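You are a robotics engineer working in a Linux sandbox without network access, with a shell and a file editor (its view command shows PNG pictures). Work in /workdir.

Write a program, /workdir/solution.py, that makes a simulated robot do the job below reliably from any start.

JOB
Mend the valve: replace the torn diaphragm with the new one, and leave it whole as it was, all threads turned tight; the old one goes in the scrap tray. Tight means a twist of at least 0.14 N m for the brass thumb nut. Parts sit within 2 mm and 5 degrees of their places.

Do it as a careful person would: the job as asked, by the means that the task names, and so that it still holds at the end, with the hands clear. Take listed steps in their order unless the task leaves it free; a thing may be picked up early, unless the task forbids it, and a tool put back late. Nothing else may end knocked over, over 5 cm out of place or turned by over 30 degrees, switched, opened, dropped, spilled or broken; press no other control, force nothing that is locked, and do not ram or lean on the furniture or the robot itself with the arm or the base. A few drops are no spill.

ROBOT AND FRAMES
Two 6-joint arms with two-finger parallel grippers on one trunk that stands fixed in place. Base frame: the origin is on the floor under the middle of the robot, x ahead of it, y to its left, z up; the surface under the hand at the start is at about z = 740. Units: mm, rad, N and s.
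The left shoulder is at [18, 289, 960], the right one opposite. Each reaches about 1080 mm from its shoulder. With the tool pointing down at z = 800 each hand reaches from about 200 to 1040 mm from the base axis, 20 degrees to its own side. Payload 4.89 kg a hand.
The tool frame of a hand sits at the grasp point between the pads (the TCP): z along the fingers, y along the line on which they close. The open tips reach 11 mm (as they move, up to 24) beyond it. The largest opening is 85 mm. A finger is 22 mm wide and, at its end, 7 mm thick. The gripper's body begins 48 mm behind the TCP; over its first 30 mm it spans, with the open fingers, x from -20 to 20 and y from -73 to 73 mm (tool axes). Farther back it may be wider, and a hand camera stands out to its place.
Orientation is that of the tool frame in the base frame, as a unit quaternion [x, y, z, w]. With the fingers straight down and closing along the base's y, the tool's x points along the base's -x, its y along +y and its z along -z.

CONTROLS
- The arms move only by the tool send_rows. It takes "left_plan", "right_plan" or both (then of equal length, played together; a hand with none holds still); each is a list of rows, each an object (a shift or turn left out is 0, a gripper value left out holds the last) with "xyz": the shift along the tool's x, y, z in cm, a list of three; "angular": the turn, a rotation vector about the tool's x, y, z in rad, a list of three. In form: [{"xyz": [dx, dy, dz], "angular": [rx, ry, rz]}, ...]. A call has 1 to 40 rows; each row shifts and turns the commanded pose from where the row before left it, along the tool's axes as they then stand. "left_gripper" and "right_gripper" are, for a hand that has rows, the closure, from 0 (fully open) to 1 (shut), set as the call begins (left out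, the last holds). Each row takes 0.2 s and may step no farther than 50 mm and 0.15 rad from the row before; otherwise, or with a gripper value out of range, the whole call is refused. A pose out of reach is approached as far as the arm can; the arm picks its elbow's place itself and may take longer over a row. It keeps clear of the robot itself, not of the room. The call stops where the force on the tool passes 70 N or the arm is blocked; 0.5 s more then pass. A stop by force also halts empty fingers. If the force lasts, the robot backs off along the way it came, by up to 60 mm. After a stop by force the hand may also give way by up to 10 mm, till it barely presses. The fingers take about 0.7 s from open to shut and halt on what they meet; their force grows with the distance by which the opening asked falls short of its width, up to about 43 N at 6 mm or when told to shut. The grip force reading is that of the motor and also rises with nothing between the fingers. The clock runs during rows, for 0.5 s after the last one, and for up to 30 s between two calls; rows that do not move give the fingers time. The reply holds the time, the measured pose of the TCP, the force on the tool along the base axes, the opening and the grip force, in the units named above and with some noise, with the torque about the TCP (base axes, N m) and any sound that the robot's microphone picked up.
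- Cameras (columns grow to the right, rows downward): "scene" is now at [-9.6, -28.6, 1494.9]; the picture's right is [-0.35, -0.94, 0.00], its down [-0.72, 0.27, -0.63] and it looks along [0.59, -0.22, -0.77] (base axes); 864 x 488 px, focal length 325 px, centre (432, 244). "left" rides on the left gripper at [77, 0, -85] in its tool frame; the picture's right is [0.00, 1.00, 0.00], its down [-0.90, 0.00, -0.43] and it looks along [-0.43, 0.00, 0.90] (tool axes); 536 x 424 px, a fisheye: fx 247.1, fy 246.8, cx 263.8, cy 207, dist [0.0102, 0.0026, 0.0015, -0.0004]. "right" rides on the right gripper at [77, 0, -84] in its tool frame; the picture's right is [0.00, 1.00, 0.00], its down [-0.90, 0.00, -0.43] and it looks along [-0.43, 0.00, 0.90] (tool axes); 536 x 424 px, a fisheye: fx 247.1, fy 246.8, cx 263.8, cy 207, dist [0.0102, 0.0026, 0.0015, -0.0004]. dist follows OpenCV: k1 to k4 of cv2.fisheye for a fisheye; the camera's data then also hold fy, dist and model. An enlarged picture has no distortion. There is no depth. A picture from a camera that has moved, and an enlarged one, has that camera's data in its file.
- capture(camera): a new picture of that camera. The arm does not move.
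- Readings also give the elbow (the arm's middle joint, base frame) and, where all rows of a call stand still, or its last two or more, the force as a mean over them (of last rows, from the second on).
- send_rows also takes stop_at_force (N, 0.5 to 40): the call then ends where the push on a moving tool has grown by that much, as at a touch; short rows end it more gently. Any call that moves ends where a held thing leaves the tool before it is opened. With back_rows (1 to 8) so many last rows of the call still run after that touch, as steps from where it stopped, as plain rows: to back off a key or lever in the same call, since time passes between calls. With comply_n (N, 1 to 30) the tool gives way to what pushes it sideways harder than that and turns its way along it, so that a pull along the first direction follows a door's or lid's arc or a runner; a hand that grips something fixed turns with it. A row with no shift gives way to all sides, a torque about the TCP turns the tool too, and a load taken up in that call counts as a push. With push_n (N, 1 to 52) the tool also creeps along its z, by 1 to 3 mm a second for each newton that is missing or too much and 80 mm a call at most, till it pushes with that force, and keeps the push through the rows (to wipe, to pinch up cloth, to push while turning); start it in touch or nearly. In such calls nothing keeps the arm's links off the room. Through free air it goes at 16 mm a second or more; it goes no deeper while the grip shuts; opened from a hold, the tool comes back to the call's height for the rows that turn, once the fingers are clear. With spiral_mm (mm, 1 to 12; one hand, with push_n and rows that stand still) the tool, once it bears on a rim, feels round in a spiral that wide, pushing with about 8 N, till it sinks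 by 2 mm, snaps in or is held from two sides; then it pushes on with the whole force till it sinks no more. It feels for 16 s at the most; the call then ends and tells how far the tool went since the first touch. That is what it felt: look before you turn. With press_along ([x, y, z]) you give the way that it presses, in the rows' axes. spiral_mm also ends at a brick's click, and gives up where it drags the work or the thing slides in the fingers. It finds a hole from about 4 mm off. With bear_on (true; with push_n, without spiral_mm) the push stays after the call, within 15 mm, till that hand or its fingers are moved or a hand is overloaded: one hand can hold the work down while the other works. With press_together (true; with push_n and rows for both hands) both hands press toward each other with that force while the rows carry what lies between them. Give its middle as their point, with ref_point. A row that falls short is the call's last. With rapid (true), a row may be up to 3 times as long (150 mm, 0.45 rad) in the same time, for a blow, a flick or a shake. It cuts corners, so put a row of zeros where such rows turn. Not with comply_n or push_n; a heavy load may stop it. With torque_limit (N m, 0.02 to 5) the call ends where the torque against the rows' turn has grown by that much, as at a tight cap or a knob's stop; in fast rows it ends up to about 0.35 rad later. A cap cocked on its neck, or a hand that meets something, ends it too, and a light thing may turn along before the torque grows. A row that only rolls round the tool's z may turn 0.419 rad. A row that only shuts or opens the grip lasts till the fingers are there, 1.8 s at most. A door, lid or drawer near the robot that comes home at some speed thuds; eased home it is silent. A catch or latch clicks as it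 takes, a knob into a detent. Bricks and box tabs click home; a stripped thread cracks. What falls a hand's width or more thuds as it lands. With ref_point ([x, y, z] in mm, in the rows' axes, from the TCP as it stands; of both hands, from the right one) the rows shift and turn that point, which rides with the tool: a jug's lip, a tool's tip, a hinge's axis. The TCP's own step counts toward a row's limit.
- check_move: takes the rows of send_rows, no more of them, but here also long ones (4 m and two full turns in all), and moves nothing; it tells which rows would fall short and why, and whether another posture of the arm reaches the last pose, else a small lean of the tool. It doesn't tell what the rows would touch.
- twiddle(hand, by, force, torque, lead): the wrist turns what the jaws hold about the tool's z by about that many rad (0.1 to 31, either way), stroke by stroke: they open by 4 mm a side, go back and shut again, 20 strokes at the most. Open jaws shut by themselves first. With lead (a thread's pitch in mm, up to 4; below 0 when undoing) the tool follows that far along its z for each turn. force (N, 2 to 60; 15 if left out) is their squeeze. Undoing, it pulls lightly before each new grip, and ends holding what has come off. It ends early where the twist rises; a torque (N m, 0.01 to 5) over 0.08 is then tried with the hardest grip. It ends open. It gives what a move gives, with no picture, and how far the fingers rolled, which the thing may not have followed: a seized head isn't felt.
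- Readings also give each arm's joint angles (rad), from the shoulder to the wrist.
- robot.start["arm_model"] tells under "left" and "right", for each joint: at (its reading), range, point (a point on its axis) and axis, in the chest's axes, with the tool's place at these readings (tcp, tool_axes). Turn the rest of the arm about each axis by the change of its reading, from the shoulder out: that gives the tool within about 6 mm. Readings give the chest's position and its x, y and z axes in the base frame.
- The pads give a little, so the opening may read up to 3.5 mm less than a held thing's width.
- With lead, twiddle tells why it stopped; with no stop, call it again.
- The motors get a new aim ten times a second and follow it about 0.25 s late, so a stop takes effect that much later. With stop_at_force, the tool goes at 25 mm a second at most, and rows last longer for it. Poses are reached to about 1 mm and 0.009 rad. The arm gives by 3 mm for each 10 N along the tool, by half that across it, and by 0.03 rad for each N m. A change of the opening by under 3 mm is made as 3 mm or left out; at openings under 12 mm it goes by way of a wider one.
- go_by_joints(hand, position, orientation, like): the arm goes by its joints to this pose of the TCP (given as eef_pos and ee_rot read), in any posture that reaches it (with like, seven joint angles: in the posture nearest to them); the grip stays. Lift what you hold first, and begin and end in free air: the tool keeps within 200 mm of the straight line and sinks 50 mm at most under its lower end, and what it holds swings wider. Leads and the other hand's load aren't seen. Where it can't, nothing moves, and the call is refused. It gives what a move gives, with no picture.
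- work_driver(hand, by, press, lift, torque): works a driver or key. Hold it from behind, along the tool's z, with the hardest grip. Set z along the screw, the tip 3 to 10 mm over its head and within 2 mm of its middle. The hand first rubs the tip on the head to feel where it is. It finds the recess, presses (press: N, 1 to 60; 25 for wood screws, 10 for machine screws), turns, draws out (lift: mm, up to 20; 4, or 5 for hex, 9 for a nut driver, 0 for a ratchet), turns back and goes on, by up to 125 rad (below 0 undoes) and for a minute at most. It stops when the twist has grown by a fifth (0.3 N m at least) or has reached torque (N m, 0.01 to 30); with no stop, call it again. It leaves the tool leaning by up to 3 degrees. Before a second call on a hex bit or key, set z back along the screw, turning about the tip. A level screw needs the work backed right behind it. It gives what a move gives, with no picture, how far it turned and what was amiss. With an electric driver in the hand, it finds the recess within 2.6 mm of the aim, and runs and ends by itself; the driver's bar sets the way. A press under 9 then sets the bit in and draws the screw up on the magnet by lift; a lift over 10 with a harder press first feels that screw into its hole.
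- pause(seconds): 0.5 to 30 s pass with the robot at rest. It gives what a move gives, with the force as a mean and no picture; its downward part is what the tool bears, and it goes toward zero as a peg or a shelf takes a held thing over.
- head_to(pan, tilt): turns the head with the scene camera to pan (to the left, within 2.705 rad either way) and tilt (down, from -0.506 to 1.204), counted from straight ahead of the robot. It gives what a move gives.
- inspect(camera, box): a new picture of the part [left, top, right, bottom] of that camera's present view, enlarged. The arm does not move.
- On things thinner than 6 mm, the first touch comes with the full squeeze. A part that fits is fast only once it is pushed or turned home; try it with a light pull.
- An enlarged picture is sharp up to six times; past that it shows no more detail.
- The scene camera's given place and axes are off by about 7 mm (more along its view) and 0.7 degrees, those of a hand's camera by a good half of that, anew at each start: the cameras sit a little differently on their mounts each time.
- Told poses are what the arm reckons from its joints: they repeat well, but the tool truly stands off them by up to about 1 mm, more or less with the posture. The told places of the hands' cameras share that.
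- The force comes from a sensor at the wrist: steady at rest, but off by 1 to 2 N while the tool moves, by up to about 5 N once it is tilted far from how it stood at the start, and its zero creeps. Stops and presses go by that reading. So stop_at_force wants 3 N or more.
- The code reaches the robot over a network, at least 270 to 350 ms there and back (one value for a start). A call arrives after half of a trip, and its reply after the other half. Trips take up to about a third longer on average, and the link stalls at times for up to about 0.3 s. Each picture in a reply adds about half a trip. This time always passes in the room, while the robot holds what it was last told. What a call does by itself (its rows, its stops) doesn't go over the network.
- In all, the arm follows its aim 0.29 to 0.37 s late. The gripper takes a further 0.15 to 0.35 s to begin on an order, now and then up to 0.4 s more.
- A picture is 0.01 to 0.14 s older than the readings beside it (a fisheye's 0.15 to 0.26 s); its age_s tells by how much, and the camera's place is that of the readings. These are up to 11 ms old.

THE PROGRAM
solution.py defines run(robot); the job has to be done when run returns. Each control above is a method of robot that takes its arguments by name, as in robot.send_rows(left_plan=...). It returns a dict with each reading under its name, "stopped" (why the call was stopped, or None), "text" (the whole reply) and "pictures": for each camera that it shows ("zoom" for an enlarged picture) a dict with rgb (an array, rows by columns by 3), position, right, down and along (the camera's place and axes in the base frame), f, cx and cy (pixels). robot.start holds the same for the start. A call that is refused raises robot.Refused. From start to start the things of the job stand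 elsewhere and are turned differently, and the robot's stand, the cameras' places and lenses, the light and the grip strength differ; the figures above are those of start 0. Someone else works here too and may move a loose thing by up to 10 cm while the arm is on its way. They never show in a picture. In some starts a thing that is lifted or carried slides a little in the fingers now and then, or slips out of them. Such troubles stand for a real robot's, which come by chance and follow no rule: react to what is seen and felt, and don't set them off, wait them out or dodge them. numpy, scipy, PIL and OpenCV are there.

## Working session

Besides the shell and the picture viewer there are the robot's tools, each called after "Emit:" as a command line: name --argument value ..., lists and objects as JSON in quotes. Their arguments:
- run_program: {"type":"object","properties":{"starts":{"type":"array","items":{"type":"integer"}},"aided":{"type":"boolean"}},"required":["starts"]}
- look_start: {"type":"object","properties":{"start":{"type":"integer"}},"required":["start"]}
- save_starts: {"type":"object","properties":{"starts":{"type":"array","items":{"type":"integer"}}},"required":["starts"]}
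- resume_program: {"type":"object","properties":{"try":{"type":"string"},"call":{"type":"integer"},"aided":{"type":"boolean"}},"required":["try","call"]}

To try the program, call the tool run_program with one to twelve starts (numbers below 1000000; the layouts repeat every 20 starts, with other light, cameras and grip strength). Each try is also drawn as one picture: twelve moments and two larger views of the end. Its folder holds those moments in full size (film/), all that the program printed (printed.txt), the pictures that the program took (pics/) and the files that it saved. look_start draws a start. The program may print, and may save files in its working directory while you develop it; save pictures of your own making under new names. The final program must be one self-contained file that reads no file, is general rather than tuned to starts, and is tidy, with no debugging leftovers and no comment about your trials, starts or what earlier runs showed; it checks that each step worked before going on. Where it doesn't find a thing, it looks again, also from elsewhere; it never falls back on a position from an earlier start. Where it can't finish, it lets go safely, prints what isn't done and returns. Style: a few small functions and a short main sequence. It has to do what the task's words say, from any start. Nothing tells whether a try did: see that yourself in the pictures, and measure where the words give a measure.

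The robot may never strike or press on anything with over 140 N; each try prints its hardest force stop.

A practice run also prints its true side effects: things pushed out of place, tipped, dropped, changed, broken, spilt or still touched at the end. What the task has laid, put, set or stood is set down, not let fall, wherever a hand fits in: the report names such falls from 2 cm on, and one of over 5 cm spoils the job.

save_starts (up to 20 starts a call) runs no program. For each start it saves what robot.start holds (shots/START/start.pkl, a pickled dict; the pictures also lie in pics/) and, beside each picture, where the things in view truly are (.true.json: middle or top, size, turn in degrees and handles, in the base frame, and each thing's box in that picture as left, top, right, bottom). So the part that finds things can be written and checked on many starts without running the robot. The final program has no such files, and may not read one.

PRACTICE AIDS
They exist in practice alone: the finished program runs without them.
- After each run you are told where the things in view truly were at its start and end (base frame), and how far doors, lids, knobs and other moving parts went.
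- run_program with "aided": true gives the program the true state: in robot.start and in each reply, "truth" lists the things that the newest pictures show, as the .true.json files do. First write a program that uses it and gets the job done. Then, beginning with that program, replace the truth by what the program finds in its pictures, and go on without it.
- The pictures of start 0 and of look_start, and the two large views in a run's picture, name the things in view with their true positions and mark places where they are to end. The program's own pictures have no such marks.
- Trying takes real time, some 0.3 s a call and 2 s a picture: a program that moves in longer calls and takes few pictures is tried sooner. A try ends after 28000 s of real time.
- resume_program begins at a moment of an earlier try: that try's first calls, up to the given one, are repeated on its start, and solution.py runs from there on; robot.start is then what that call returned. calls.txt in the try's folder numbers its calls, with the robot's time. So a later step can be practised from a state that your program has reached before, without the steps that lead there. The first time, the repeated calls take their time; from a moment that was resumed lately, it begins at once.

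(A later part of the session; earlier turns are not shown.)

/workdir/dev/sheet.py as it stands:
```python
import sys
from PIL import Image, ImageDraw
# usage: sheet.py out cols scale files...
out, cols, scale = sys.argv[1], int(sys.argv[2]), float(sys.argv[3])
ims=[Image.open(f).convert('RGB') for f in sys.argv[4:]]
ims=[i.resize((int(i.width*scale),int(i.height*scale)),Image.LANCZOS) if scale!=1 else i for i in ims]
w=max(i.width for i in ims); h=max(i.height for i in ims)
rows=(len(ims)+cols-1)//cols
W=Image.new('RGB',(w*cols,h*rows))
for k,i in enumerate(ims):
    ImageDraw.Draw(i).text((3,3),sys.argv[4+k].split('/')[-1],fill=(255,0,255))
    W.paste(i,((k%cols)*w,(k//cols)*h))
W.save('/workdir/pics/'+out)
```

Emit:
run_program --starts '[164,165,166,167,168,169,170,171,172,173,174,175]' --aided true

```text
start 164: the program ran to its end; ended at 1459 s after 687 calls; force stops 0; side effects: none; picture: runs/034_start164/film.png
truly, at the start (base frame, mm): new diaphragm middle [713.0, -16.0, 747.0], turned -118.0 degrees; guide plate middle [620.0, -50.0, 816.0], turned -90.0 degrees; air cylinder middle [620.0, -56.0, 837.0], turned -90.0 degrees; valve cover middle [620.0, -50.0, 862.0], turned -90.0 degrees; brass thumb nut middle [601.0, -31.0, 879.0], turned -90.0 degrees; brass thumb nut middle [639.0, -69.0, 879.0], turned -90.0 degrees; scrap top [670.0, -350.0, 744.0], turned -90.0 degrees; scrap tray middle [670.0, -350.0, 757.0], turned -90.0 degrees; leaflet middle [862.0, 45.0, 873.0], turned -91.0 degrees
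truly, at the end (base frame, mm): guide plate middle [619.0, -50.0, 816.0], turned -90.0 degrees; air cylinder middle [621.0, -55.0, 837.0], turned -90.0 degrees; valve cover middle [620.0, -51.0, 862.0], turned -90.0 degrees; brass thumb nut middle [601.0, -31.0, 879.0], turned 65.0 degrees; brass thumb nut middle [639.0, -69.0, 879.0], turned 58.0 degrees; torn diaphragm middle [670.0, -351.0, 751.0], turned -90.0 degrees; scrap top [670.0, -350.0, 744.0], turned -90.0 degrees
The valve is mended.

start 165: the program ran to its end; ended at 1711 s after 811 calls; force stops 0; side effects: none; picture: runs/034_start165/film.png
truly, at the start (base frame, mm): new diaphragm middle [672.0, 147.0, 747.0], turned -167.0 degrees; guide plate middle [670.0, 0.0, 816.0], turned -90.0 degrees; air cylinder middle [670.0, -6.0, 837.0], turned -90.0 degrees; valve cover middle [670.0, 0.0, 862.0], turned -90.0 degrees; brass thumb nut middle [651.0, 19.0, 879.0], turned -90.0 degrees; brass thumb nut middle [689.0, -19.0, 879.0], turned -90.0 degrees; scrap top [720.0, -300.0, 744.0], turned -90.0 degrees
truly, at the end (base frame, mm): guide plate middle [669.0, 0.0, 816.0], turned -90.0 degrees; air cylinder middle [670.0, -6.0, 837.0], turned -90.0 degrees; valve cover middle [670.0, -1.0, 862.0], turned -90.0 degrees; brass thumb nut middle [651.0, 19.0, 879.0], turned 71.0 degrees; brass thumb nut middle [689.0, -19.0, 879.0], turned -108.0 degrees; torn diaphragm middle [719.0, -299.0, 751.0], turned -91.0 degrees; scrap top [720.0, -300.0, 744.0], turned -90.0 degrees
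The valve is mended.

start 166: the program ran to its end; ended at 1389 s after 658 calls; force stops 0; side effects: none; picture: runs/034_start166/film.png
truly, at the start (base frame, mm): new diaphragm middle [561.0, 129.0, 747.0], turned -44.0 degrees; guide plate middle [670.0, 100.0, 816.0], turned -90.0 degrees; air cylinder middle [670.0, 94.0, 837.0], turned -90.0 degrees; valve cover middle [670.0, 100.0, 862.0], turned -90.0 degrees; brass thumb nut middle [651.0, 119.0, 879.0], turned -90.0 degrees; brass thumb nut middle [689.0, 81.0, 879.0], turned -90.0 degrees; scrap top [720.0, -200.0, 744.0], turned -90.0 degrees; scrap tray middle [720.0, -200.0, 757.0], turned -90.0 degrees
truly, at the end (base frame, mm): guide plate middle [670.0, 100.0, 816.0], turned -91.0 degrees; air cylinder middle [670.0, 95.0, 837.0], turned -90.0 degrees; valve cover middle [671.0, 100.0, 862.0], turned -90.0 degrees; brass thumb nut middle [651.0, 119.0, 879.0], turned 161.0 degrees; brass thumb nut middle [689.0, 81.0, 879.0], turned 126.0 degrees; torn diaphragm middle [720.0, -201.0, 751.0], turned -91.0 degrees; scrap top [720.0, -200.0, 744.0], turned -90.0 degrees
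The valve is mended.

start 167: the program ran to its end; ended at 1334 s after 608 calls; force stops 0; side effects: none; picture: runs/034_start167/film.png
truly, at the start (base frame, mm): new diaphragm middle [694.0, 118.0, 747.0], turned 27.0 degrees; guide plate middle [720.0, -50.0, 816.0], turned -90.0 degrees; air cylinder middle [720.0, -56.0, 837.0], turned -90.0 degrees; valve cover middle [720.0, -50.0, 862.0], turned -90.0 degrees; brass thumb nut middle [701.0, -31.0, 879.0], turned -90.0 degrees; brass thumb nut middle [739.0, -69.0, 879.0], turned -90.0 degrees; scrap top [770.0, -350.0, 744.0], turned -90.0 degrees; scrap tray middle [770.0, -350.0, 757.0], turned -90.0 degrees
truly, at the end (base frame, mm): guide plate middle [720.0, -50.0, 816.0], turned -90.0 degrees; air cylinder middle [720.0, -55.0, 837.0], turned -90.0 degrees; valve cover middle [720.0, -50.0, 862.0], turned -90.0 degrees; brass thumb nut middle [701.0, -31.0, 879.0], turned 102.0 degrees; brass thumb nut middle [739.0, -69.0, 879.0], turned 71.0 degrees; torn diaphragm middle [770.0, -350.0, 751.0], turned -90.0 degrees; scrap top [770.0, -350.0, 744.0], turned -90.0 degrees
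The valve is mended.

start 168: the program ran to its end; ended at 1532 s after 716 calls; force stops 0; side effects: none; picture: runs/034_start168/film.png
truly, at the start (base frame, mm): new diaphragm middle [697.0, 61.0, 747.0], turned 66.0 degrees; guide plate middle [770.0, 150.0, 816.0], turned -90.0 degrees; air cylinder middle [770.0, 144.0, 837.0], turned -90.0 degrees; valve cover middle [770.0, 150.0, 862.0], turned -90.0 degrees; brass thumb nut middle [751.0, 169.0, 879.0], turned -90.0 degrees; brass thumb nut middle [789.0, 131.0, 879.0], turned -90.0 degrees; scrap top [820.0, -150.0, 744.0], turned -90.0 degrees
truly, at the end (base frame, mm): guide plate middle [771.0, 150.0, 816.0], turned -90.0 degrees; air cylinder middle [770.0, 145.0, 837.0], turned -90.0 degrees; valve cover middle [770.0, 150.0, 862.0], turned -90.0 degrees; brass thumb nut middle [751.0, 169.0, 879.0], turned 88.0 degrees; brass thumb nut middle [789.0, 131.0, 879.0], turned 66.0 degrees; torn diaphragm middle [819.0, -151.0, 751.0], turned -89.0 degrees; scrap top [820.0, -150.0, 744.0], turned -90.0 degrees
The valve is mended.

start 169: the program ran to its end; ended at 1466 s after 693 calls; force stops 0; side effects: dv torn was dropped, not set down; picture: runs/034_start169/film.png
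truly, at the start (base frame, mm): new diaphragm middle [672.0, 185.0, 747.0], turned -120.0 degrees; guide plate middle [720.0, 50.0, 816.0], turned -90.0 degrees; air cylinder middle [720.0, 44.0, 837.0], turned -90.0 degrees; valve cover middle [720.0, 50.0, 862.0], turned -90.0 degrees; brass thumb nut middle [701.0, 69.0, 879.0], turned -90.0 degrees; brass thumb nut middle [739.0, 31.0, 879.0], turned -90.0 degrees; scrap top [770.0, -250.0, 744.0], turned -90.0 degrees; scrap tray middle [770.0, -250.0, 757.0], turned -90.0 degrees; leaflet middle [958.0, 169.0, 873.0], turned -96.0 degrees
truly, at the end (base frame, mm): guide plate middle [720.0, 50.0, 816.0], turned -91.0 degrees; air cylinder middle [720.0, 44.0, 837.0], turned -90.0 degrees; valve cover middle [720.0, 49.0, 862.0], turned -90.0 degrees; brass thumb nut middle [701.0, 69.0, 879.0], turned 153.0 degrees; brass thumb nut middle [739.0, 31.0, 879.0], turned 68.0 degrees; torn diaphragm middle [766.0, -250.0, 751.0], turned -91.0 degrees; scrap top [770.0, -250.0, 744.0], turned -90.0 degrees
The valve is mended.

start 170: the program ran to its end; ended at 1612 s after 761 calls; force stops 0; side effects: none; picture: runs/034_start170/film.png
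truly, at the start (base frame, mm): new diaphragm middle [572.0, 175.0, 747.0], turned 154.0 degrees; guide plate middle [670.0, 50.0, 816.0], turned -90.0 degrees; air cylinder middle [670.0, 44.0, 837.0], turned -90.0 degrees; valve cover middle [670.0, 50.0, 862.0], turned -90.0 degrees; brass thumb nut middle [651.0, 69.0, 879.0], turned -90.0 degrees; brass thumb nut middle [689.0, 31.0, 879.0], turned -90.0 degrees; scrap top [720.0, -250.0, 744.0], turned -90.0 degrees; scrap tray middle [720.0, -250.0, 757.0], turned -90.0 degrees
truly, at the end (base frame, mm): guide plate middle [670.0, 50.0, 816.0], turned -90.0 degrees; air cylinder middle [671.0, 45.0, 837.0], turned -90.0 degrees; valve cover middle [670.0, 50.0, 862.0], turned -90.0 degrees; brass thumb nut middle [651.0, 69.0, 879.0], turned 80.0 degrees; brass thumb nut middle [689.0, 31.0, 879.0], turned 64.0 degrees; torn diaphragm middle [721.0, -250.0, 751.0], turned -89.0 degrees; scrap top [720.0, -250.0, 744.0], turned -90.0 degrees
The valve is mended.

start 171: the program ran to its end; ended at 188 s after 74 calls; force stops 0; side effects: none; picture: runs/034_start171/film.png
truly, at the start (base frame, mm): new diaphragm middle [654.0, 279.0, 747.0], turned 37.0 degrees; guide plate middle [670.0, 150.0, 816.0], turned -90.0 degrees; air cylinder middle [670.0, 144.0, 837.0], turned -90.0 degrees; valve cover middle [670.0, 150.0, 862.0], turned -90.0 degrees; brass thumb nut middle [651.0, 169.0, 879.0], turned -90.0 degrees; brass thumb nut middle [689.0, 131.0, 879.0], turned -90.0 degrees; scrap top [720.0, -150.0, 744.0], turned -90.0 degrees; scrap tray middle [720.0, -150.0, 757.0], turned -90.0 degrees
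truly, at the end (base frame, mm): new diaphragm middle [654.0, 279.0, 747.0], turned 37.0 degrees; guide plate middle [670.0, 150.0, 816.0], turned -90.0 degrees; air cylinder middle [670.0, 144.0, 837.0], turned -90.0 degrees; valve cover middle [670.0, 150.0, 862.0], turned -90.0 degrees; brass thumb nut middle [651.0, 169.0, 879.0], turned -90.0 degrees; brass thumb nut middle [689.0, 131.0, 879.0], turned -90.0 degrees; scrap top [720.0, -150.0, 744.0], turned -90.0 degrees
Stopped: no hand can get at the front thumb nut.

start 172: the program ran to its end; ended at 1212 s after 611 calls; force stops 0; side effects: dv cylinder is still touched; picture: runs/034_start172/film.png
truly, at the start (base frame, mm): new diaphragm middle [609.0, 278.0, 747.0], turned 38.0 degrees; guide plate middle [670.0, 150.0, 816.0], turned -90.0 degrees; air cylinder middle [670.0, 144.0, 837.0], turned -90.0 degrees; valve cover middle [670.0, 150.0, 862.0], turned -90.0 degrees; brass thumb nut middle [651.0, 169.0, 879.0], turned -90.0 degrees; brass thumb nut middle [689.0, 131.0, 879.0], turned -90.0 degrees; scrap top [720.0, -150.0, 744.0], turned -90.0 degrees; scrap tray middle [720.0, -150.0, 757.0], turned -90.0 degrees
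truly, at the end (base frame, mm): brass thrust pad middle [670.0, 150.0, 817.0], turned -88.0 degrees; guide plate middle [670.0, 150.0, 816.0], turned -91.0 degrees; air cylinder middle [789.0, 22.0, 861.0], turned -89.0 degrees; valve piston middle [790.0, 28.0, 866.0], turned -89.0 degrees; stroke sleeve middle [791.0, 29.0, 874.0], turned -88.0 degrees; valve cover middle [610.0, 10.0, 750.0], turned -90.0 degrees; brass thumb nut middle [551.0, 130.0, 747.0], turned -61.0 degrees; brass thumb nut middle [550.0, 190.0, 747.0], turned -117.0 degrees; torn diaphragm middle [719.0, -150.0, 751.0], turned -90.0 degrees; scrap top [720.0, -150.0, 744.0], turned -90.0 degrees; scrap tray middle [720.0, -150.0, 757.0], turned -90.0 degrees; leaflet middle [929.0, 234.0, 873.0], turned -98.0 degrees
Stopped: there is no room for the air cylinder.
While letting go: there is no room for the air cylinder.

start 173: the program ran to its end; ended at 1560 s after 713 calls; force stops 0; side effects: none; picture: runs/034_start173/film.png
truly, at the start (base frame, mm): new diaphragm middle [731.0, -85.0, 747.0], turned 53.0 degrees; guide plate middle [720.0, 50.0, 816.0], turned -90.0 degrees; air cylinder middle [720.0, 44.0, 837.0], turned -90.0 degrees; valve cover middle [720.0, 50.0, 862.0], turned -90.0 degrees; brass thumb nut middle [701.0, 69.0, 879.0], turned -90.0 degrees; brass thumb nut middle [739.0, 31.0, 879.0], turned -90.0 degrees; scrap top [770.0, -250.0, 744.0], turned -90.0 degrees
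truly, at the end (base frame, mm): guide plate middle [720.0, 50.0, 816.0], turned -90.0 degrees; air cylinder middle [720.0, 45.0, 837.0], turned -90.0 degrees; valve cover middle [720.0, 50.0, 862.0], turned 90.0 degrees; brass thumb nut middle [701.0, 69.0, 879.0], turned 52.0 degrees; brass thumb nut middle [739.0, 31.0, 879.0], turned 55.0 degrees; torn diaphragm middle [770.0, -248.0, 751.0], turned -90.0 degrees; scrap top [770.0, -250.0, 744.0], turned -90.0 degrees
The valve is mended.

start 174: the program ran to its end; ended at 1323 s after 626 calls; force stops 0; side effects: none; picture: runs/034_start174/film.png
truly, at the start (base frame, mm): new diaphragm middle [566.0, 192.0, 747.0], turned -17.0 degrees; guide plate middle [670.0, 50.0, 816.0], turned -90.0 degrees; air cylinder middle [670.0, 44.0, 837.0], turned -90.0 degrees; valve cover middle [670.0, 50.0, 862.0], turned -90.0 degrees; brass thumb nut middle [651.0, 69.0, 879.0], turned -90.0 degrees; brass thumb nut middle [689.0, 31.0, 879.0], turned -90.0 degrees; scrap top [720.0, -250.0, 744.0], turned -90.0 degrees; scrap tray middle [720.0, -250.0, 757.0], turned -90.0 degrees; leaflet middle [943.0, 161.0, 873.0], turned -95.0 degrees
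truly, at the end (base frame, mm): guide plate middle [670.0, 50.0, 816.0], turned -90.0 degrees; air cylinder middle [671.0, 45.0, 837.0], turned -90.0 degrees; valve cover middle [670.0, 50.0, 862.0], turned -90.0 degrees; brass thumb nut middle [651.0, 69.0, 879.0], turned 74.0 degrees; brass thumb nut middle [689.0, 31.0, 879.0], turned 74.0 degrees; torn diaphragm middle [720.0, -250.0, 751.0], turned -90.0 degrees; scrap top [720.0, -250.0, 744.0], turned -90.0 degrees
The valve is mended.

start 175: the program ran to its end; ended at 1513 s after 706 calls; force stops 0; side effects: none; picture: runs/034_start175/film.png
truly, at the start (base frame, mm): new diaphragm middle [609.0, 109.0, 747.0], turned -36.0 degrees; guide plate middle [720.0, 50.0, 816.0], turned -90.0 degrees; air cylinder middle [720.0, 44.0, 837.0], turned -90.0 degrees; valve cover middle [720.0, 50.0, 862.0], turned -90.0 degrees; brass thumb nut middle [701.0, 69.0, 879.0], turned -90.0 degrees; brass thumb nut middle [739.0, 31.0, 879.0], turned -90.0 degrees; scrap top [770.0, -250.0, 744.0], turned -90.0 degrees; scrap tray middle [770.0, -250.0, 757.0], turned -90.0 degrees
truly, at the end (base frame, mm): guide plate middle [720.0, 50.0, 816.0], turned -91.0 degrees; air cylinder middle [721.0, 44.0, 837.0], turned -89.0 degrees; valve cover middle [720.0, 50.0, 862.0], turned -90.0 degrees; brass thumb nut middle [701.0, 69.0, 879.0], turned 67.0 degrees; brass thumb nut middle [739.0, 31.0, 879.0], turned -14.0 degrees; torn diaphragm middle [770.0, -248.0, 751.0], turned -90.0 degrees; scrap top [770.0, -250.0, 744.0], turned -90.0 degrees
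The valve is mended.
```

```bash
cd /workdir; F='s/yaw [-0-9.]* \|/|/g; s/ +/ /g; s/ [0-9]+s [0-9]+r\]/]/'; head -14 runs/034_start171/log.txt | sed -E "$F" | cut -c1-200; echo; grep -A32 "===== put_in guide" runs/034_start172/log.txt | sed -E "$F" | cut -c1-160; echo; grep -B8 "===== throw" runs/034_start169/log.txt | sed -E "$F" | cut -c1-160; python3 dev/sheet.py a.png 3 1 runs/034_start171/ov_*leaflet* 
```

```text
[ 7] standing valve 2 at [668.66 150.84 813.5 ] tilt 0.0 | err [ -1.34 0.84 -48.5 ] tilt 0 yaw -90.0 agree [0.72 0.64] ov2
[ 28] calibrate right [669.28 150.19 740.34] 0.06 [-3.38 5.82 2.93] agree [0.91 0.87] ov7
[ 49] calibrate left [670.17 149.56 740.5 ] -0.20 [ 0.01 -1.74 3.54] agree [0.85 0.74] ov12
[ 55] standing leaflet 2 at [886.49 267.88 872.75] tilt 60.0 | err [-41.51 167.88 -0.25] tilt 0 yaw -95.0 agree [0.44 0.74] ov14
[ 55] standing scrap tray 2 at [ 715.03 -146.12 757.5 ] tilt 0.0 yaw 2.0 agree [0.75 0.76] ov16
[ 55] standing piston rest 2 at [760.49 319.95 746. ] tilt 0.0 yaw -0.0 agree [0.9 0.99] ov18
[ 73] recognise new diaphragm [653.19 276.42 750.95] at [654.03 278.46 747.57] tilt 2.6 | err [ 0.03 -0.54 0.57] tilt 0 yaw 37.0 agree [0.91 0.99] ov21
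[ 73] best_grasp raised no hand can get at the front thumb nut
[ 73] take_off raised no hand can get at the front thumb nut
[ 73] PRINT Stopped: no hand can get at the front thumb nut.
[ 73] PRINT Not done: take off the front thumb nut.
[ 73] PRINT Not done: take off the back thumb nut.
[ 73] PRINT Not done: take off the cover.
[ 73] PRINT Not done: take off the air cylinder.

[ 474] ===== put_in guide plate at [669.44 149.89 815.39] tilt 0.2 | err [-0.56 -0.11 -0.61] tilt 0 yaw -91.0
[ 474] grasp air cylinder left [510.23 49.85 762.91] [-89.7 0. 0. ] 56
[ 479] confirm air cylinder 1 at [510.17 44.1 754.18] tilt 0.0 | err [-0.83 -0.9 -0.82] tilt 0 yaw -90.0 True agree [1. 0.92] ov69
[ 481] take air cylinder [-0.6 0. 9.12] lean 0.0 o 55.9
[ 482] INJECT drop air cylinder [-159. -99.97 18. ]
[ 487] PRINT Trying again: the left arm does not get through.
[ 493] hold air cylinder [-0.6 0. 9.12] lean 0.0 err [ 1.35 5.13 15.93] tilt 22 yaw -89.0 False agree [0.41 0.67] ov70
[ 494] lower air cylinder 30.12 xy [0.22 0.13] F [ 1.2 -0.6 -2.7]
[ 494] PRINT Trying again: the air cylinder does not come to rest where it should.
[ 500] hold air cylinder [-0.6 0. 9.12] lean 0.0 err [ 1.42 4.36 16.67] tilt 16 yaw -89.0 False agree [0.32 0.84] ov71
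[ 501] lower air cylinder 27.52 xy [ 0.02 -0.27] F [ 0.1 -0.4 -2.8]
[ 501] PRINT Trying again: the air cylinder does not come to rest where it should.
[ 507] hold air cylinder [-0.6 0. 9.12] lean 0.0 err [ 1.32 4.14 16.57] tilt 15 yaw -89.0 False agree [0.29 0.86] ov72
[ 508] lower air cylinder 27.12 xy [0.02 0.13] F [ 1.3 0.2 -2.8]
[ 508] PRINT Trying again: the air cylinder does not come to rest where it should.
[ 514] hold air cylinder [-0.6 0. 9.12] lean 0.0 err [ 0.7 4.02 16.34] tilt 14 yaw -89.0 False agree [0.31 0.81] ov73
[ 515] lower air cylinder 26.52 xy [ 0.22 -0.27] F [ 0.8 -0.4 -2.5]
[ 515] PRINT Trying again: the air cylinder does not come to rest where it should.
[ 521] hold air cylinder [-0.6 0. 9.12] lean 0.0 err [ 0.26 4.06 16.79] tilt 13 yaw -89.0 False agree [0.31 0.89] ov74
[ 522] lower air cylinder 26.32 xy [ 0.72 -0.57] F [ 0.5 -0.3 -1.8]
[ 522] PRINT Trying again: the air cylinder does not come to rest where it should.
[ 528] hold air cylinder [-0.6 0. 9.12] lean 0.0 err [ 0.72 3.57 16.43] tilt 13 yaw -89.0 False agree [0.27 0.86] ov75
[ 529] lower air cylinder 26.12 xy [ 0.42 -0.07] F [ 0.5 -0.3 -1.6]
[ 529] PRINT Trying again: the air cylinder does not come to rest where it should.
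[ 535] hold air cylinder [-0.6 0. 9.12] lean 0.0 err [ 0.85 4.15 16.17] tilt 13 yaw -89.0 False agree [0.3 0.85] ov76
[ 536] lower air cylinder 25.72 xy [ 0.52 -0.07] F [ 0.6 -0.8 -3. ]
[ 536] PRINT Trying again: the air cylinder does not come to rest where it should.
[ 542] hold air cylinder [-0.6 0. 9.12] lean 0.0 err [ 1.16 3.5 16.4 ] tilt 12 yaw -89.0 False agree [0.31 0.86] ov77
[ 543] lower air cylinder 25.62 xy [ 0.32 -0.07] F [ 0.9 0.1 -2.6]
[ 543] PRINT Trying again: the air cylinder does not come to rest where it should.
[ 549] hold air cylinder [-0.6 0. 9.12] lean 0.0 err [ 0.72 3.48 17.09] tilt 11 yaw -89.0 False agree [0.32 0.83] ov78
[ 550] lower air cylinder 25.12 xy [ 0.82 -0.07] F [ 0.9 0.1 -2.8]
[ 550] PRINT Trying again: the air cylinder does not come to rest where it should.

[ 308] ===== take_off thrust pad at [539.13 49.72 748.55] tilt 0.0 | err [ 0.13 -0.28 1.55] tilt 0 yaw -90.0
[ 308] grasp torn diaphragm right [720.02 49.53 837.6 ] [-15. 0. 0.] 12
[ 313] confirm torn diaphragm 1 at [719.2 48.54 815.4 ] tilt 0.0 | err [-0.8 -1.46 1.4 ] tilt 0 yaw -90.0 True agree [0.9 0.93] ov40
[ 315] take torn diaphragm [ 0.5 0. 22.4] lean 0.2 o 11.7
[ 318] INJECT drop torn diaphragm [ 44.75 -300.14 132.15]
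[ 319] call send_rows right [ 766.4 -250.2 856.8] F [0.0, 0.6, 0.3] o 19.5 thud
[ 320] PRINT Trying again: the torn diaphragm slipped out of the fingers.
[ 333] recognise torn diaphragm [ 765.97 -250.3 752.4 ] at [ 765.94 -251.41 750.8 ] tilt 0.0 | err [-0.06 -1.41 -0.2 ] tilt 0 yaw -91.0 agree [0.95 0.89] ov43
[ 333] ===== throw_away torn diaphragm at [ 765.94 -251.41 750.8 ] tilt 0.0 | err [-0.06 -1.41 -0.2 ] tilt 0 yaw -91.0
```

View /workdir/pics/a.png

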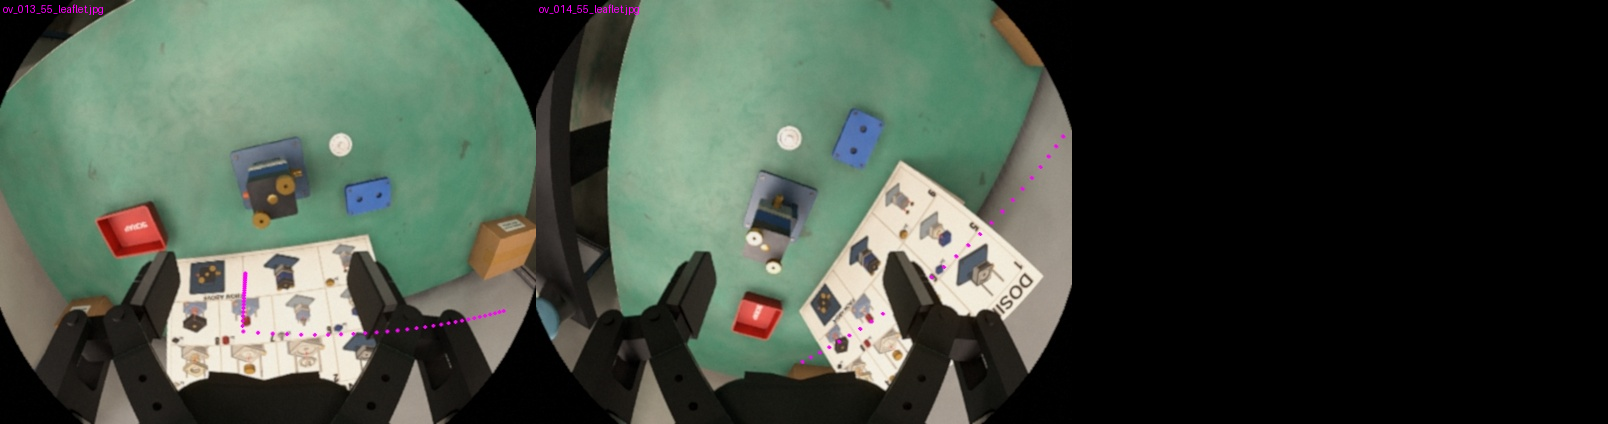

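```bash
cd /workdir && wc -l src/*.py && cat src/a_head.py src/b_shapes.py src/c_models.py
```

```text
  104 src/a_head.py
  131 src/b_shapes.py
  135 src/c_models.py
  208 src/d_vision.py
  160 src/e_arm.py
  291 src/f_cell.py
  408 src/g_handle.py
  100 src/h_job.py
 1537 total
"""Replace the diaphragm of the DV-12 dosing valve.

The hand cameras find each thing by fitting a model of it to their pictures. Every part is
looked at before it is gripped, in the hand before it is fitted, and after it is let go; one
that is missing or has slipped is searched for and picked up again.

Lengths are in mm, and poses are 4x4 matrices in the robot's base frame.
"""
from collections import namedtuple
from functools import lru_cache
from itertools import product

import cv2
import numpy as np
from scipy.optimize import least_squares
from scipy.spatial.transform import Rotation

BENCH = 740.0
UP = np.array([0.0, 0.0, 1.0])


class Trouble(Exception):
    """A step went wrong and may be tried again."""


class Stuck(Exception):
    """The job cannot go on."""


# ---------------------------------------------------------------- poses

def pose_at(place=(0, 0, 0), turn=(0, 0, 0)):
    """The pose with that origin, turned by that rotation vector."""
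    pose = np.eye(4)
    pose[:3, :3] = Rotation.from_rotvec(turn).as_matrix()
    pose[:3, 3] = place
    return pose


def turned(place, yaw=0.0, pitch=0.0, roll=0.0):
    pose = pose_at(place)
    pose[:3, :3] = Rotation.from_euler("ZYX", [yaw, pitch, roll]).as_matrix()
    return pose


def spun(pose, angle):
    return pose @ pose_at(turn=(0, 0, angle))


def shifted(pose, by):
    return pose_at(by) @ pose


def at_least(pose, height):
    return shifted(pose, max(0.0, height - pose[2, 3]) * UP)


def carried(pose, points):
    """Points of the pose's own frame, in the frame that the pose is given in."""
    return np.asarray(points, float) @ pose[:3, :3].T + pose[:3, 3]


def local(pose, points):
    return (np.asarray(points, float) - pose[:3, 3]) @ pose[:3, :3]


def nudged(pose, step, axes, pivot):
    """The pose shifted by step[:3] and turned about its point pivot by step[3:], along the axes."""
    out = pose_at(turn=axes @ step[3:]) @ pose
    return shifted(out, carried(pose, pivot) - carried(out, pivot) + axes @ step[:3])


def yaw_of(pose):
    return np.arctan2(pose[1, 0] - pose[0, 1], pose[0, 0] + pose[1, 1])


def tilt_of(pose):
    return np.arccos(np.clip(pose[2, 2], -1, 1))


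def wrapped(angle):
    return (angle + np.pi) % (2 * np.pi) - np.pi


def gap(a, b):
    """The level distance between two places."""
    return np.hypot(a[0] - b[0], a[1] - b[1])


def is_near(a, b, shift, turn):
    change = np.linalg.inv(a) @ b
    return np.linalg.norm(change[:3, 3]) < shift and Rotation.from_matrix(change[:3, :3]).magnitude() < turn


def lattice(halves, step):
    """Points at that spacing in a box round the origin."""
    ticks = [np.arange(-round(half / step), round(half / step) + 1) * step for half in halves]
    return np.stack(np.meshgrid(*ticks), -1).reshape(-1, 3)


def circle(count):
    return np.arange(count) * 2 * np.pi / count


# ---------------------------------------------------------------- shapes

# An upright prism with rounded corners. Its colour is a name, None if unknown, or HOLE
# for a cut-out. The edges of one that is not edged are not looked for in pictures.
Prism = namedtuple("Prism", "half_x half_y corner low high colour x y edged", defaults=(0, 0, True))
HOLE = "hole"


def disc(diameter, low, high, colour, x=0, y=0, edged=True):
    return Prism(diameter / 2, diameter / 2, diameter / 2, low, high, colour, x, y, edged)


def bevelled(prism, by):
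    """The prism with its rims broken, as a narrower one and a shorter one."""
    return [prism._replace(half_x=prism.half_x - by, half_y=prism.half_y - by, corner=prism.corner - by),
            prism._replace(low=prism.low + by, high=prism.high - by)]


def prism_distance(prism, points, longer=0.0):
    dx = np.abs(points[..., 0] - prism.x) - prism.half_x + prism.corner
    dy = np.abs(points[..., 1] - prism.y) - prism.half_y + prism.corner
    side = np.hypot(np.maximum(dx, 0), np.maximum(dy, 0)) + np.minimum(np.maximum(dx, dy), 0)
    end = np.maximum(prism.low - points[..., 2], points[..., 2] - prism.high)
    return np.maximum(side - prism.corner, end - longer)


def outline(prism):
    """Points about evenly spread round a prism, and the outward normals there."""
    inset = np.array([prism.half_x, prism.half_y]) - prism.corner
    arcs = []
    for quarter, signs in zip(circle(4), [(1, 1), (-1, 1), (-1, -1), (1, -1)]):
        angles = quarter + np.linspace(0, np.pi / 2, 12)
        arcs.append(prism.corner * np.c_[np.cos(angles), np.sin(angles)] + inset * signs)
    ring = np.vstack(arcs + [arcs[0][:1]]) + [prism.x, prism.y]
    run = np.r_[0, np.cumsum(np.linalg.norm(np.diff(ring, axis=0), axis=1))]
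    ticks = np.linspace(0, run[-1], int(np.clip(run[-1] / 2, 20, 100)), endpoint=False)
    points = np.c_[np.interp(ticks, run, ring[:, 0]), np.interp(ticks, run, ring[:, 1])]
    along = np.roll(points, -1, 0) - np.roll(points, 1, 0)
    along /= np.linalg.norm(along, axis=1, keepdims=True)
    return points, np.c_[along[:, 1], -along[:, 0]]


def at_height(points, z):
    return np.c_[points, np.broadcast_to(z, len(points))]


def filling(prism, step):
    """Points that fill a prism, its faces included."""
    spans = [(prism.x - prism.half_x, prism.x + prism.half_x),
             (prism.y - prism.half_y, prism.y + prism.half_y), (prism.low, prism.high)]
    ticks = [np.linspace(a, b, int(np.ceil((b - a) / step)) + 1) for a, b in spans]
    points = np.stack(np.meshgrid(*ticks), -1).reshape(-1, 3)
    return points[prism_distance(prism, points) < 0.2 * step]


class Shape:
    """A rigid thing made of prisms."""

    def __init__(self, *prisms):
        self.prisms = prisms
        self.solids = [p for p in prisms if p.colour != HOLE]
        self.holes = [p for p in prisms if p.colour == HOLE]
        self.rings = [(p, *outline(p)) for p in prisms]
        self.rims = [(p, np.vstack([at_height(ring, p.low), at_height(ring, p.high)]))
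                     for p, ring, _ in self.rings if p.colour != HOLE]
        self.hull = np.vstack([rim for _, rim in self.rims])
        faces = [z for p in self.solids if p.colour for z in (p.low, p.high)]
        self.middle = (min(faces) + max(faces)) / 2 * UP
        self.radius = np.linalg.norm(self.hull - self.middle, axis=1).max()

    def distance(self, points):
        far = np.min([prism_distance(p, points) for p in self.solids], axis=0)
        for hole in self.holes:
            far = np.maximum(far, -prism_distance(hole, points, longer=0.5))
        return far

    def edges(self, eye):
        """Points on the rims and on the side contours as seen from eye, with their directions."""
        points, ways = [], []
        for p, ring, normal in self.rings:
            if not p.edged:
                continue
            for z in (p.low, p.high):
                points.append(at_height(ring, z))
                ways.append(at_height(normal[:, ::-1] * [-1, 1], 0))
            facing = np.einsum("ij,ij->i", eye[:2] - ring, normal) > 0
            for k in np.flatnonzero((facing != np.roll(facing, 1)) & (p.colour != HOLE)):
                heights = np.arange(p.low + 1, p.high - 0.5, 2)
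                points.append(at_height(np.tile(ring[k], (len(heights), 1)), heights))
                ways.append(np.tile(UP, (len(heights), 1)))
        return np.vstack(points), np.vstack(ways)

    @lru_cache(None)
    def core(self):
        """Points well inside the thing."""
        points = np.vstack([filling(p, self.radius / 12) for p in self.solids])
        return points[self.distance(points) < -1]

    @lru_cache(None)
    def skin(self):
        """Points on the bare faces, and the name of the colour at each."""
        found, colours = [], []
        for p, ring, normal in self.rings:
            if p.colour in (HOLE, None):
                continue
            ring, normal, centre = ring[::4], normal[::4], np.array([p.x, p.y])
            faces = [(at_height(ring, (p.low + p.high) / 2), at_height(normal, 0))]
            for (z, outward), share in product([(p.low, -UP), (p.high, UP)], (0.4, 0.65, 0.88)):
                faces.append((at_height(centre + (ring - centre) * share, z), outward))
            for points, outward in faces:
                bare = (self.distance(points + 0.3 * outward) > 0) & (self.distance(points - 0.3 * outward) < 0)
                found.append(points[bare])
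                colours += [p.colour] * bare.sum()
        return np.vstack(found), np.array(colours)


def in_sight(eye, points, bodies):
    """Which points no body (shape, pose) hides from the eye."""
    length = np.linalg.norm(eye - points, axis=1, keepdims=True)
    way = (eye - points) / length
    steps = np.minimum(np.r_[0.6, 1.2, 2:12:2, 12:60:4, 60:170:7], length)
    trail = points[:, None] + steps[..., None] * way[:, None]
    free = np.ones(len(points), bool)
    for shape, pose in bodies:
        aside = np.linalg.norm(np.cross(carried(pose, shape.middle) - points, way), axis=1)
        near = free & (aside < shape.radius)
        if near.any():
            free[near] = shape.distance(local(pose, trail[near])).min(axis=1) > -0.15
    return free


# ---------------------------------------------------------------- the things of the job

# A way to hold a part: the point between the pads, the part's width there, how far the tips
# reach past that point, and the directions in which the jaws may close (all in its own frame).
Grip = namedtuple("Grip", "point width depth ways")
STUDS = [(-19, 19), (19, -19)]
STUD_TOP, THREAD_PITCH = 140, 0.8
TRAY_FLOOR = 4
ROUND = circle(24)


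class Thing:
    """Something on the bench. stance is how it stands on its spot; its pose is None while unknown."""

    def __init__(self, name, colour, *prisms, stance=np.eye(4)):
        self.name, self.colour, self.shape, self.stance = name, colour, Shape(*prisms), stance
        self.pose, self.last_pose, self.round = None, None, False

    @property
    def place(self):
        return carried(self.pose, self.shape.middle)

    def lose(self):
        """Its pose is no longer trusted; the search for it will begin where it was."""
        if self.pose is not None:
            self.last_pose, self.pose = self.pose, None


class Part(Thing):
    """A loose part of the valve, with its seat there and the turns in which it fits.

    On its way down it first meets the valve entry mm above its seat, and stops rest mm above it.
    """

    def __init__(self, name, colour, seat, entry, spins, grips, *prisms, rest=0):
        super().__init__(name, colour, *prisms)
        self.seat, self.entry, self.rest, self.spins, self.grips = pose_at(seat), entry, rest, spins, grips
        self.round = spins is ROUND
        self.blocked = []  # tool poses at which the fingers met something unseen


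def block(high, colour):
    return Prism(28, 28, 4, 0, high, colour)


def stud_holes(diameter, high):
    return [disc(diameter, 0, high, HOLE, x, y) for x, y in STUDS]


def diaphragm(name, colour):
    grips = [Grip((0, 0, 10), 12, 5, ROUND), Grip((0, 0, 1.5), 40, 5, ROUND)]
    return Part(name, colour, (0, 0, 67), 3, ROUND, grips, disc(40, 0, 3, colour), disc(11.6, 3, 13.7, colour))


def thumb_nut(name, x, y):
    return Part(name, "brass", (x, y, 132), 3, ROUND, [Grip((0, 0, 10), 22, 7, ROUND)],
                *bevelled(disc(21.6, 5, 15, "brass"), 0.65), disc(12, 0, 5, "brass"), disc(5.2, 0, 15, HOLE), rest=5)


class Kit:
    """The valve, its parts, and what else stands on the bench."""

    def __init__(self):
        self.valve = Thing(
            "valve", "slate", Prism(60, 60, 6, 0, 8, "slate"), Prism(28, 28, 4, 42, 70, "grey"),
            disc(42, 67, 70, HOLE), Prism(5, 24, 1, 8, 66, "slate", 33, 0, False),
            Prism(7, 10, 3, 49, 64, "brass", 0, 38, False), *(disc(5, 70, STUD_TOP, "grey", x, y) for x, y in STUDS))
        self.tray = Thing("scrap tray", "red", Prism(50, 70, 8, 34.5, 35, "red"), Prism(46, 66, 4, 34.6, 35, HOLE),
                          Prism(46, 66, 6, 0, 34.5, "red", edged=False), Prism(40, 60, 4, 0, TRAY_FLOOR + 0.2, "red", edged=False),
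                          Prism(43, 63, 4, TRAY_FLOOR + 0.6, 150, HOLE, edged=False))
        self.rest = Thing("piston rest", "blue", Prism(30, 45, 4, 0, 12, "blue"))
        self.leaflet = Thing("leaflet", "white", Prism(152, 210, 1, -1, 0, "white"),
                             Prism(152, 210, 1, -150, -1, None, edged=False), stance=turned((0, 0, 133), 0, -np.pi / 3))
        self.old, self.new = diaphragm("torn diaphragm", "brass"), diaphragm("new diaphragm", "white")
        self.pad = Part("thrust pad", "brass", (0, 0, 70), 11, ROUND, [Grip((0, 0, 8), 26, 5, ROUND)],
                        *bevelled(disc(26, 0, 14, "brass"), 0.8), disc(13, 0, 10, HOLE))
        self.guide = Part("guide plate", "white", (0, 0, 70), 70, circle(2), [Grip((0, 0, 7), 56, 4, circle(4))],
                          *bevelled(block(12, "white"), 0.7), *stud_holes(6.8, 12), disc(28, 0, 12, HOLE))
        beside_port = [Grip((x, 0, 15), 56, 7, circle(2) + np.pi / 2) for x in (-20, 20)]
        self.cylinder = Part("air cylinder", "blue", (0, 0, 82), 58, circle(1), [Grip((0, 0, 15), 56, 11, circle(2))] + beside_port,
                             block(30, "blue"), Prism(5, 5.5, 1, 13, 23, "red", 0, -33.5, False), *stud_holes(6.2, 30),
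                             disc(34, 10, 30, HOLE), disc(11, 4, 10, HOLE), disc(28, 0, 4, HOLE))
        self.piston = Part("piston", "grey", (0, 0, 84), 18, ROUND, [Grip((0, 0, 37), 12, 5, ROUND)],
                           disc(10, 0, 10, "grey"), disc(33, 10, 19, "grey"), disc(12, 19, 42, "grey"))
        self.sleeve = Part("stroke sleeve", "red", (0, 0, 103), 23, ROUND, [Grip((0, 0, 15), 22, 4, ROUND)],
                           disc(22, 0, 19, "red"), disc(13, 0, 19, HOLE))
        self.cover = Part("cover", "dark", (0, 0, 112), 28, circle(2), [Grip((0, 0, 10), 56, 7, circle(4))],
                          block(20, "dark"), disc(12, 20, 20.5, "brass"), *stud_holes(6.2, 20), disc(24, 0, 15, HOLE))
        self.nuts = [thumb_nut(f"{which} thumb nut", x, y) for which, (x, y) in zip(("front", "back"), STUDS)]
        self.stack = [self.old, self.pad, self.guide, self.cylinder, self.piston, self.sleeve, self.cover, *self.nuts]
        self.things = [self.valve, self.tray, self.rest, self.leaflet, self.new, *self.stack]
        self.reversible = [self.guide, self.sleeve]
        self.riders = [self.piston, self.sleeve]  # they stay in the cylinder when it is taken off
        self.shunned = []                         # places on the bench that proved not to be free

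    def whole_valve(self):
        """The assembled valve as one thing."""
        prisms = list(self.valve.shape.solids[:4])
        for part in [self.guide, self.cylinder, self.cover, *self.nuts]:
            x, y, z = part.seat[:3, 3]
            kept = part.shape.prisms if part in self.nuts else part.shape.solids
            prisms += [p._replace(x=p.x + x, y=p.y + y, low=p.low + z, high=p.high + z) for p in kept]
        return Thing("valve", "slate", *prisms)

    def seat(self, part):
        return self.valve.pose @ part.seat

    def place_riders(self):
        carrier = self.cylinder
        for rider in self.riders:
            rider.pose = None if carrier.pose is None else carrier.pose @ np.linalg.inv(carrier.seat) @ rider.seat

    def spill(self):
        """From now on the riders count as parts by themselves, to be looked for near the cylinder."""
        self.place_riders()
        while self.riders:
            self.riders.pop().lose()

    def bodies(self, *but):
        self.place_riders()
        return [(thing.shape, thing.pose) for thing in self.things if thing.pose is not None and thing not in but]

    def room(self, places, *but):
        """How far each place is from the nearest known thing, up to 100 mm."""
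        room = np.full(len(places), 100.0)
        for shape, pose in self.bodies(*but):
            near = np.linalg.norm(places - carried(pose, shape.middle), axis=1) < shape.radius + 100
            room[near] = np.minimum(room[near], shape.distance(local(pose, places[near])))
        return room

    def air(self, places, *but):
        """The same, with the bench."""
        return np.minimum(self.room(places, *but), places[:, 2] - BENCH)
```

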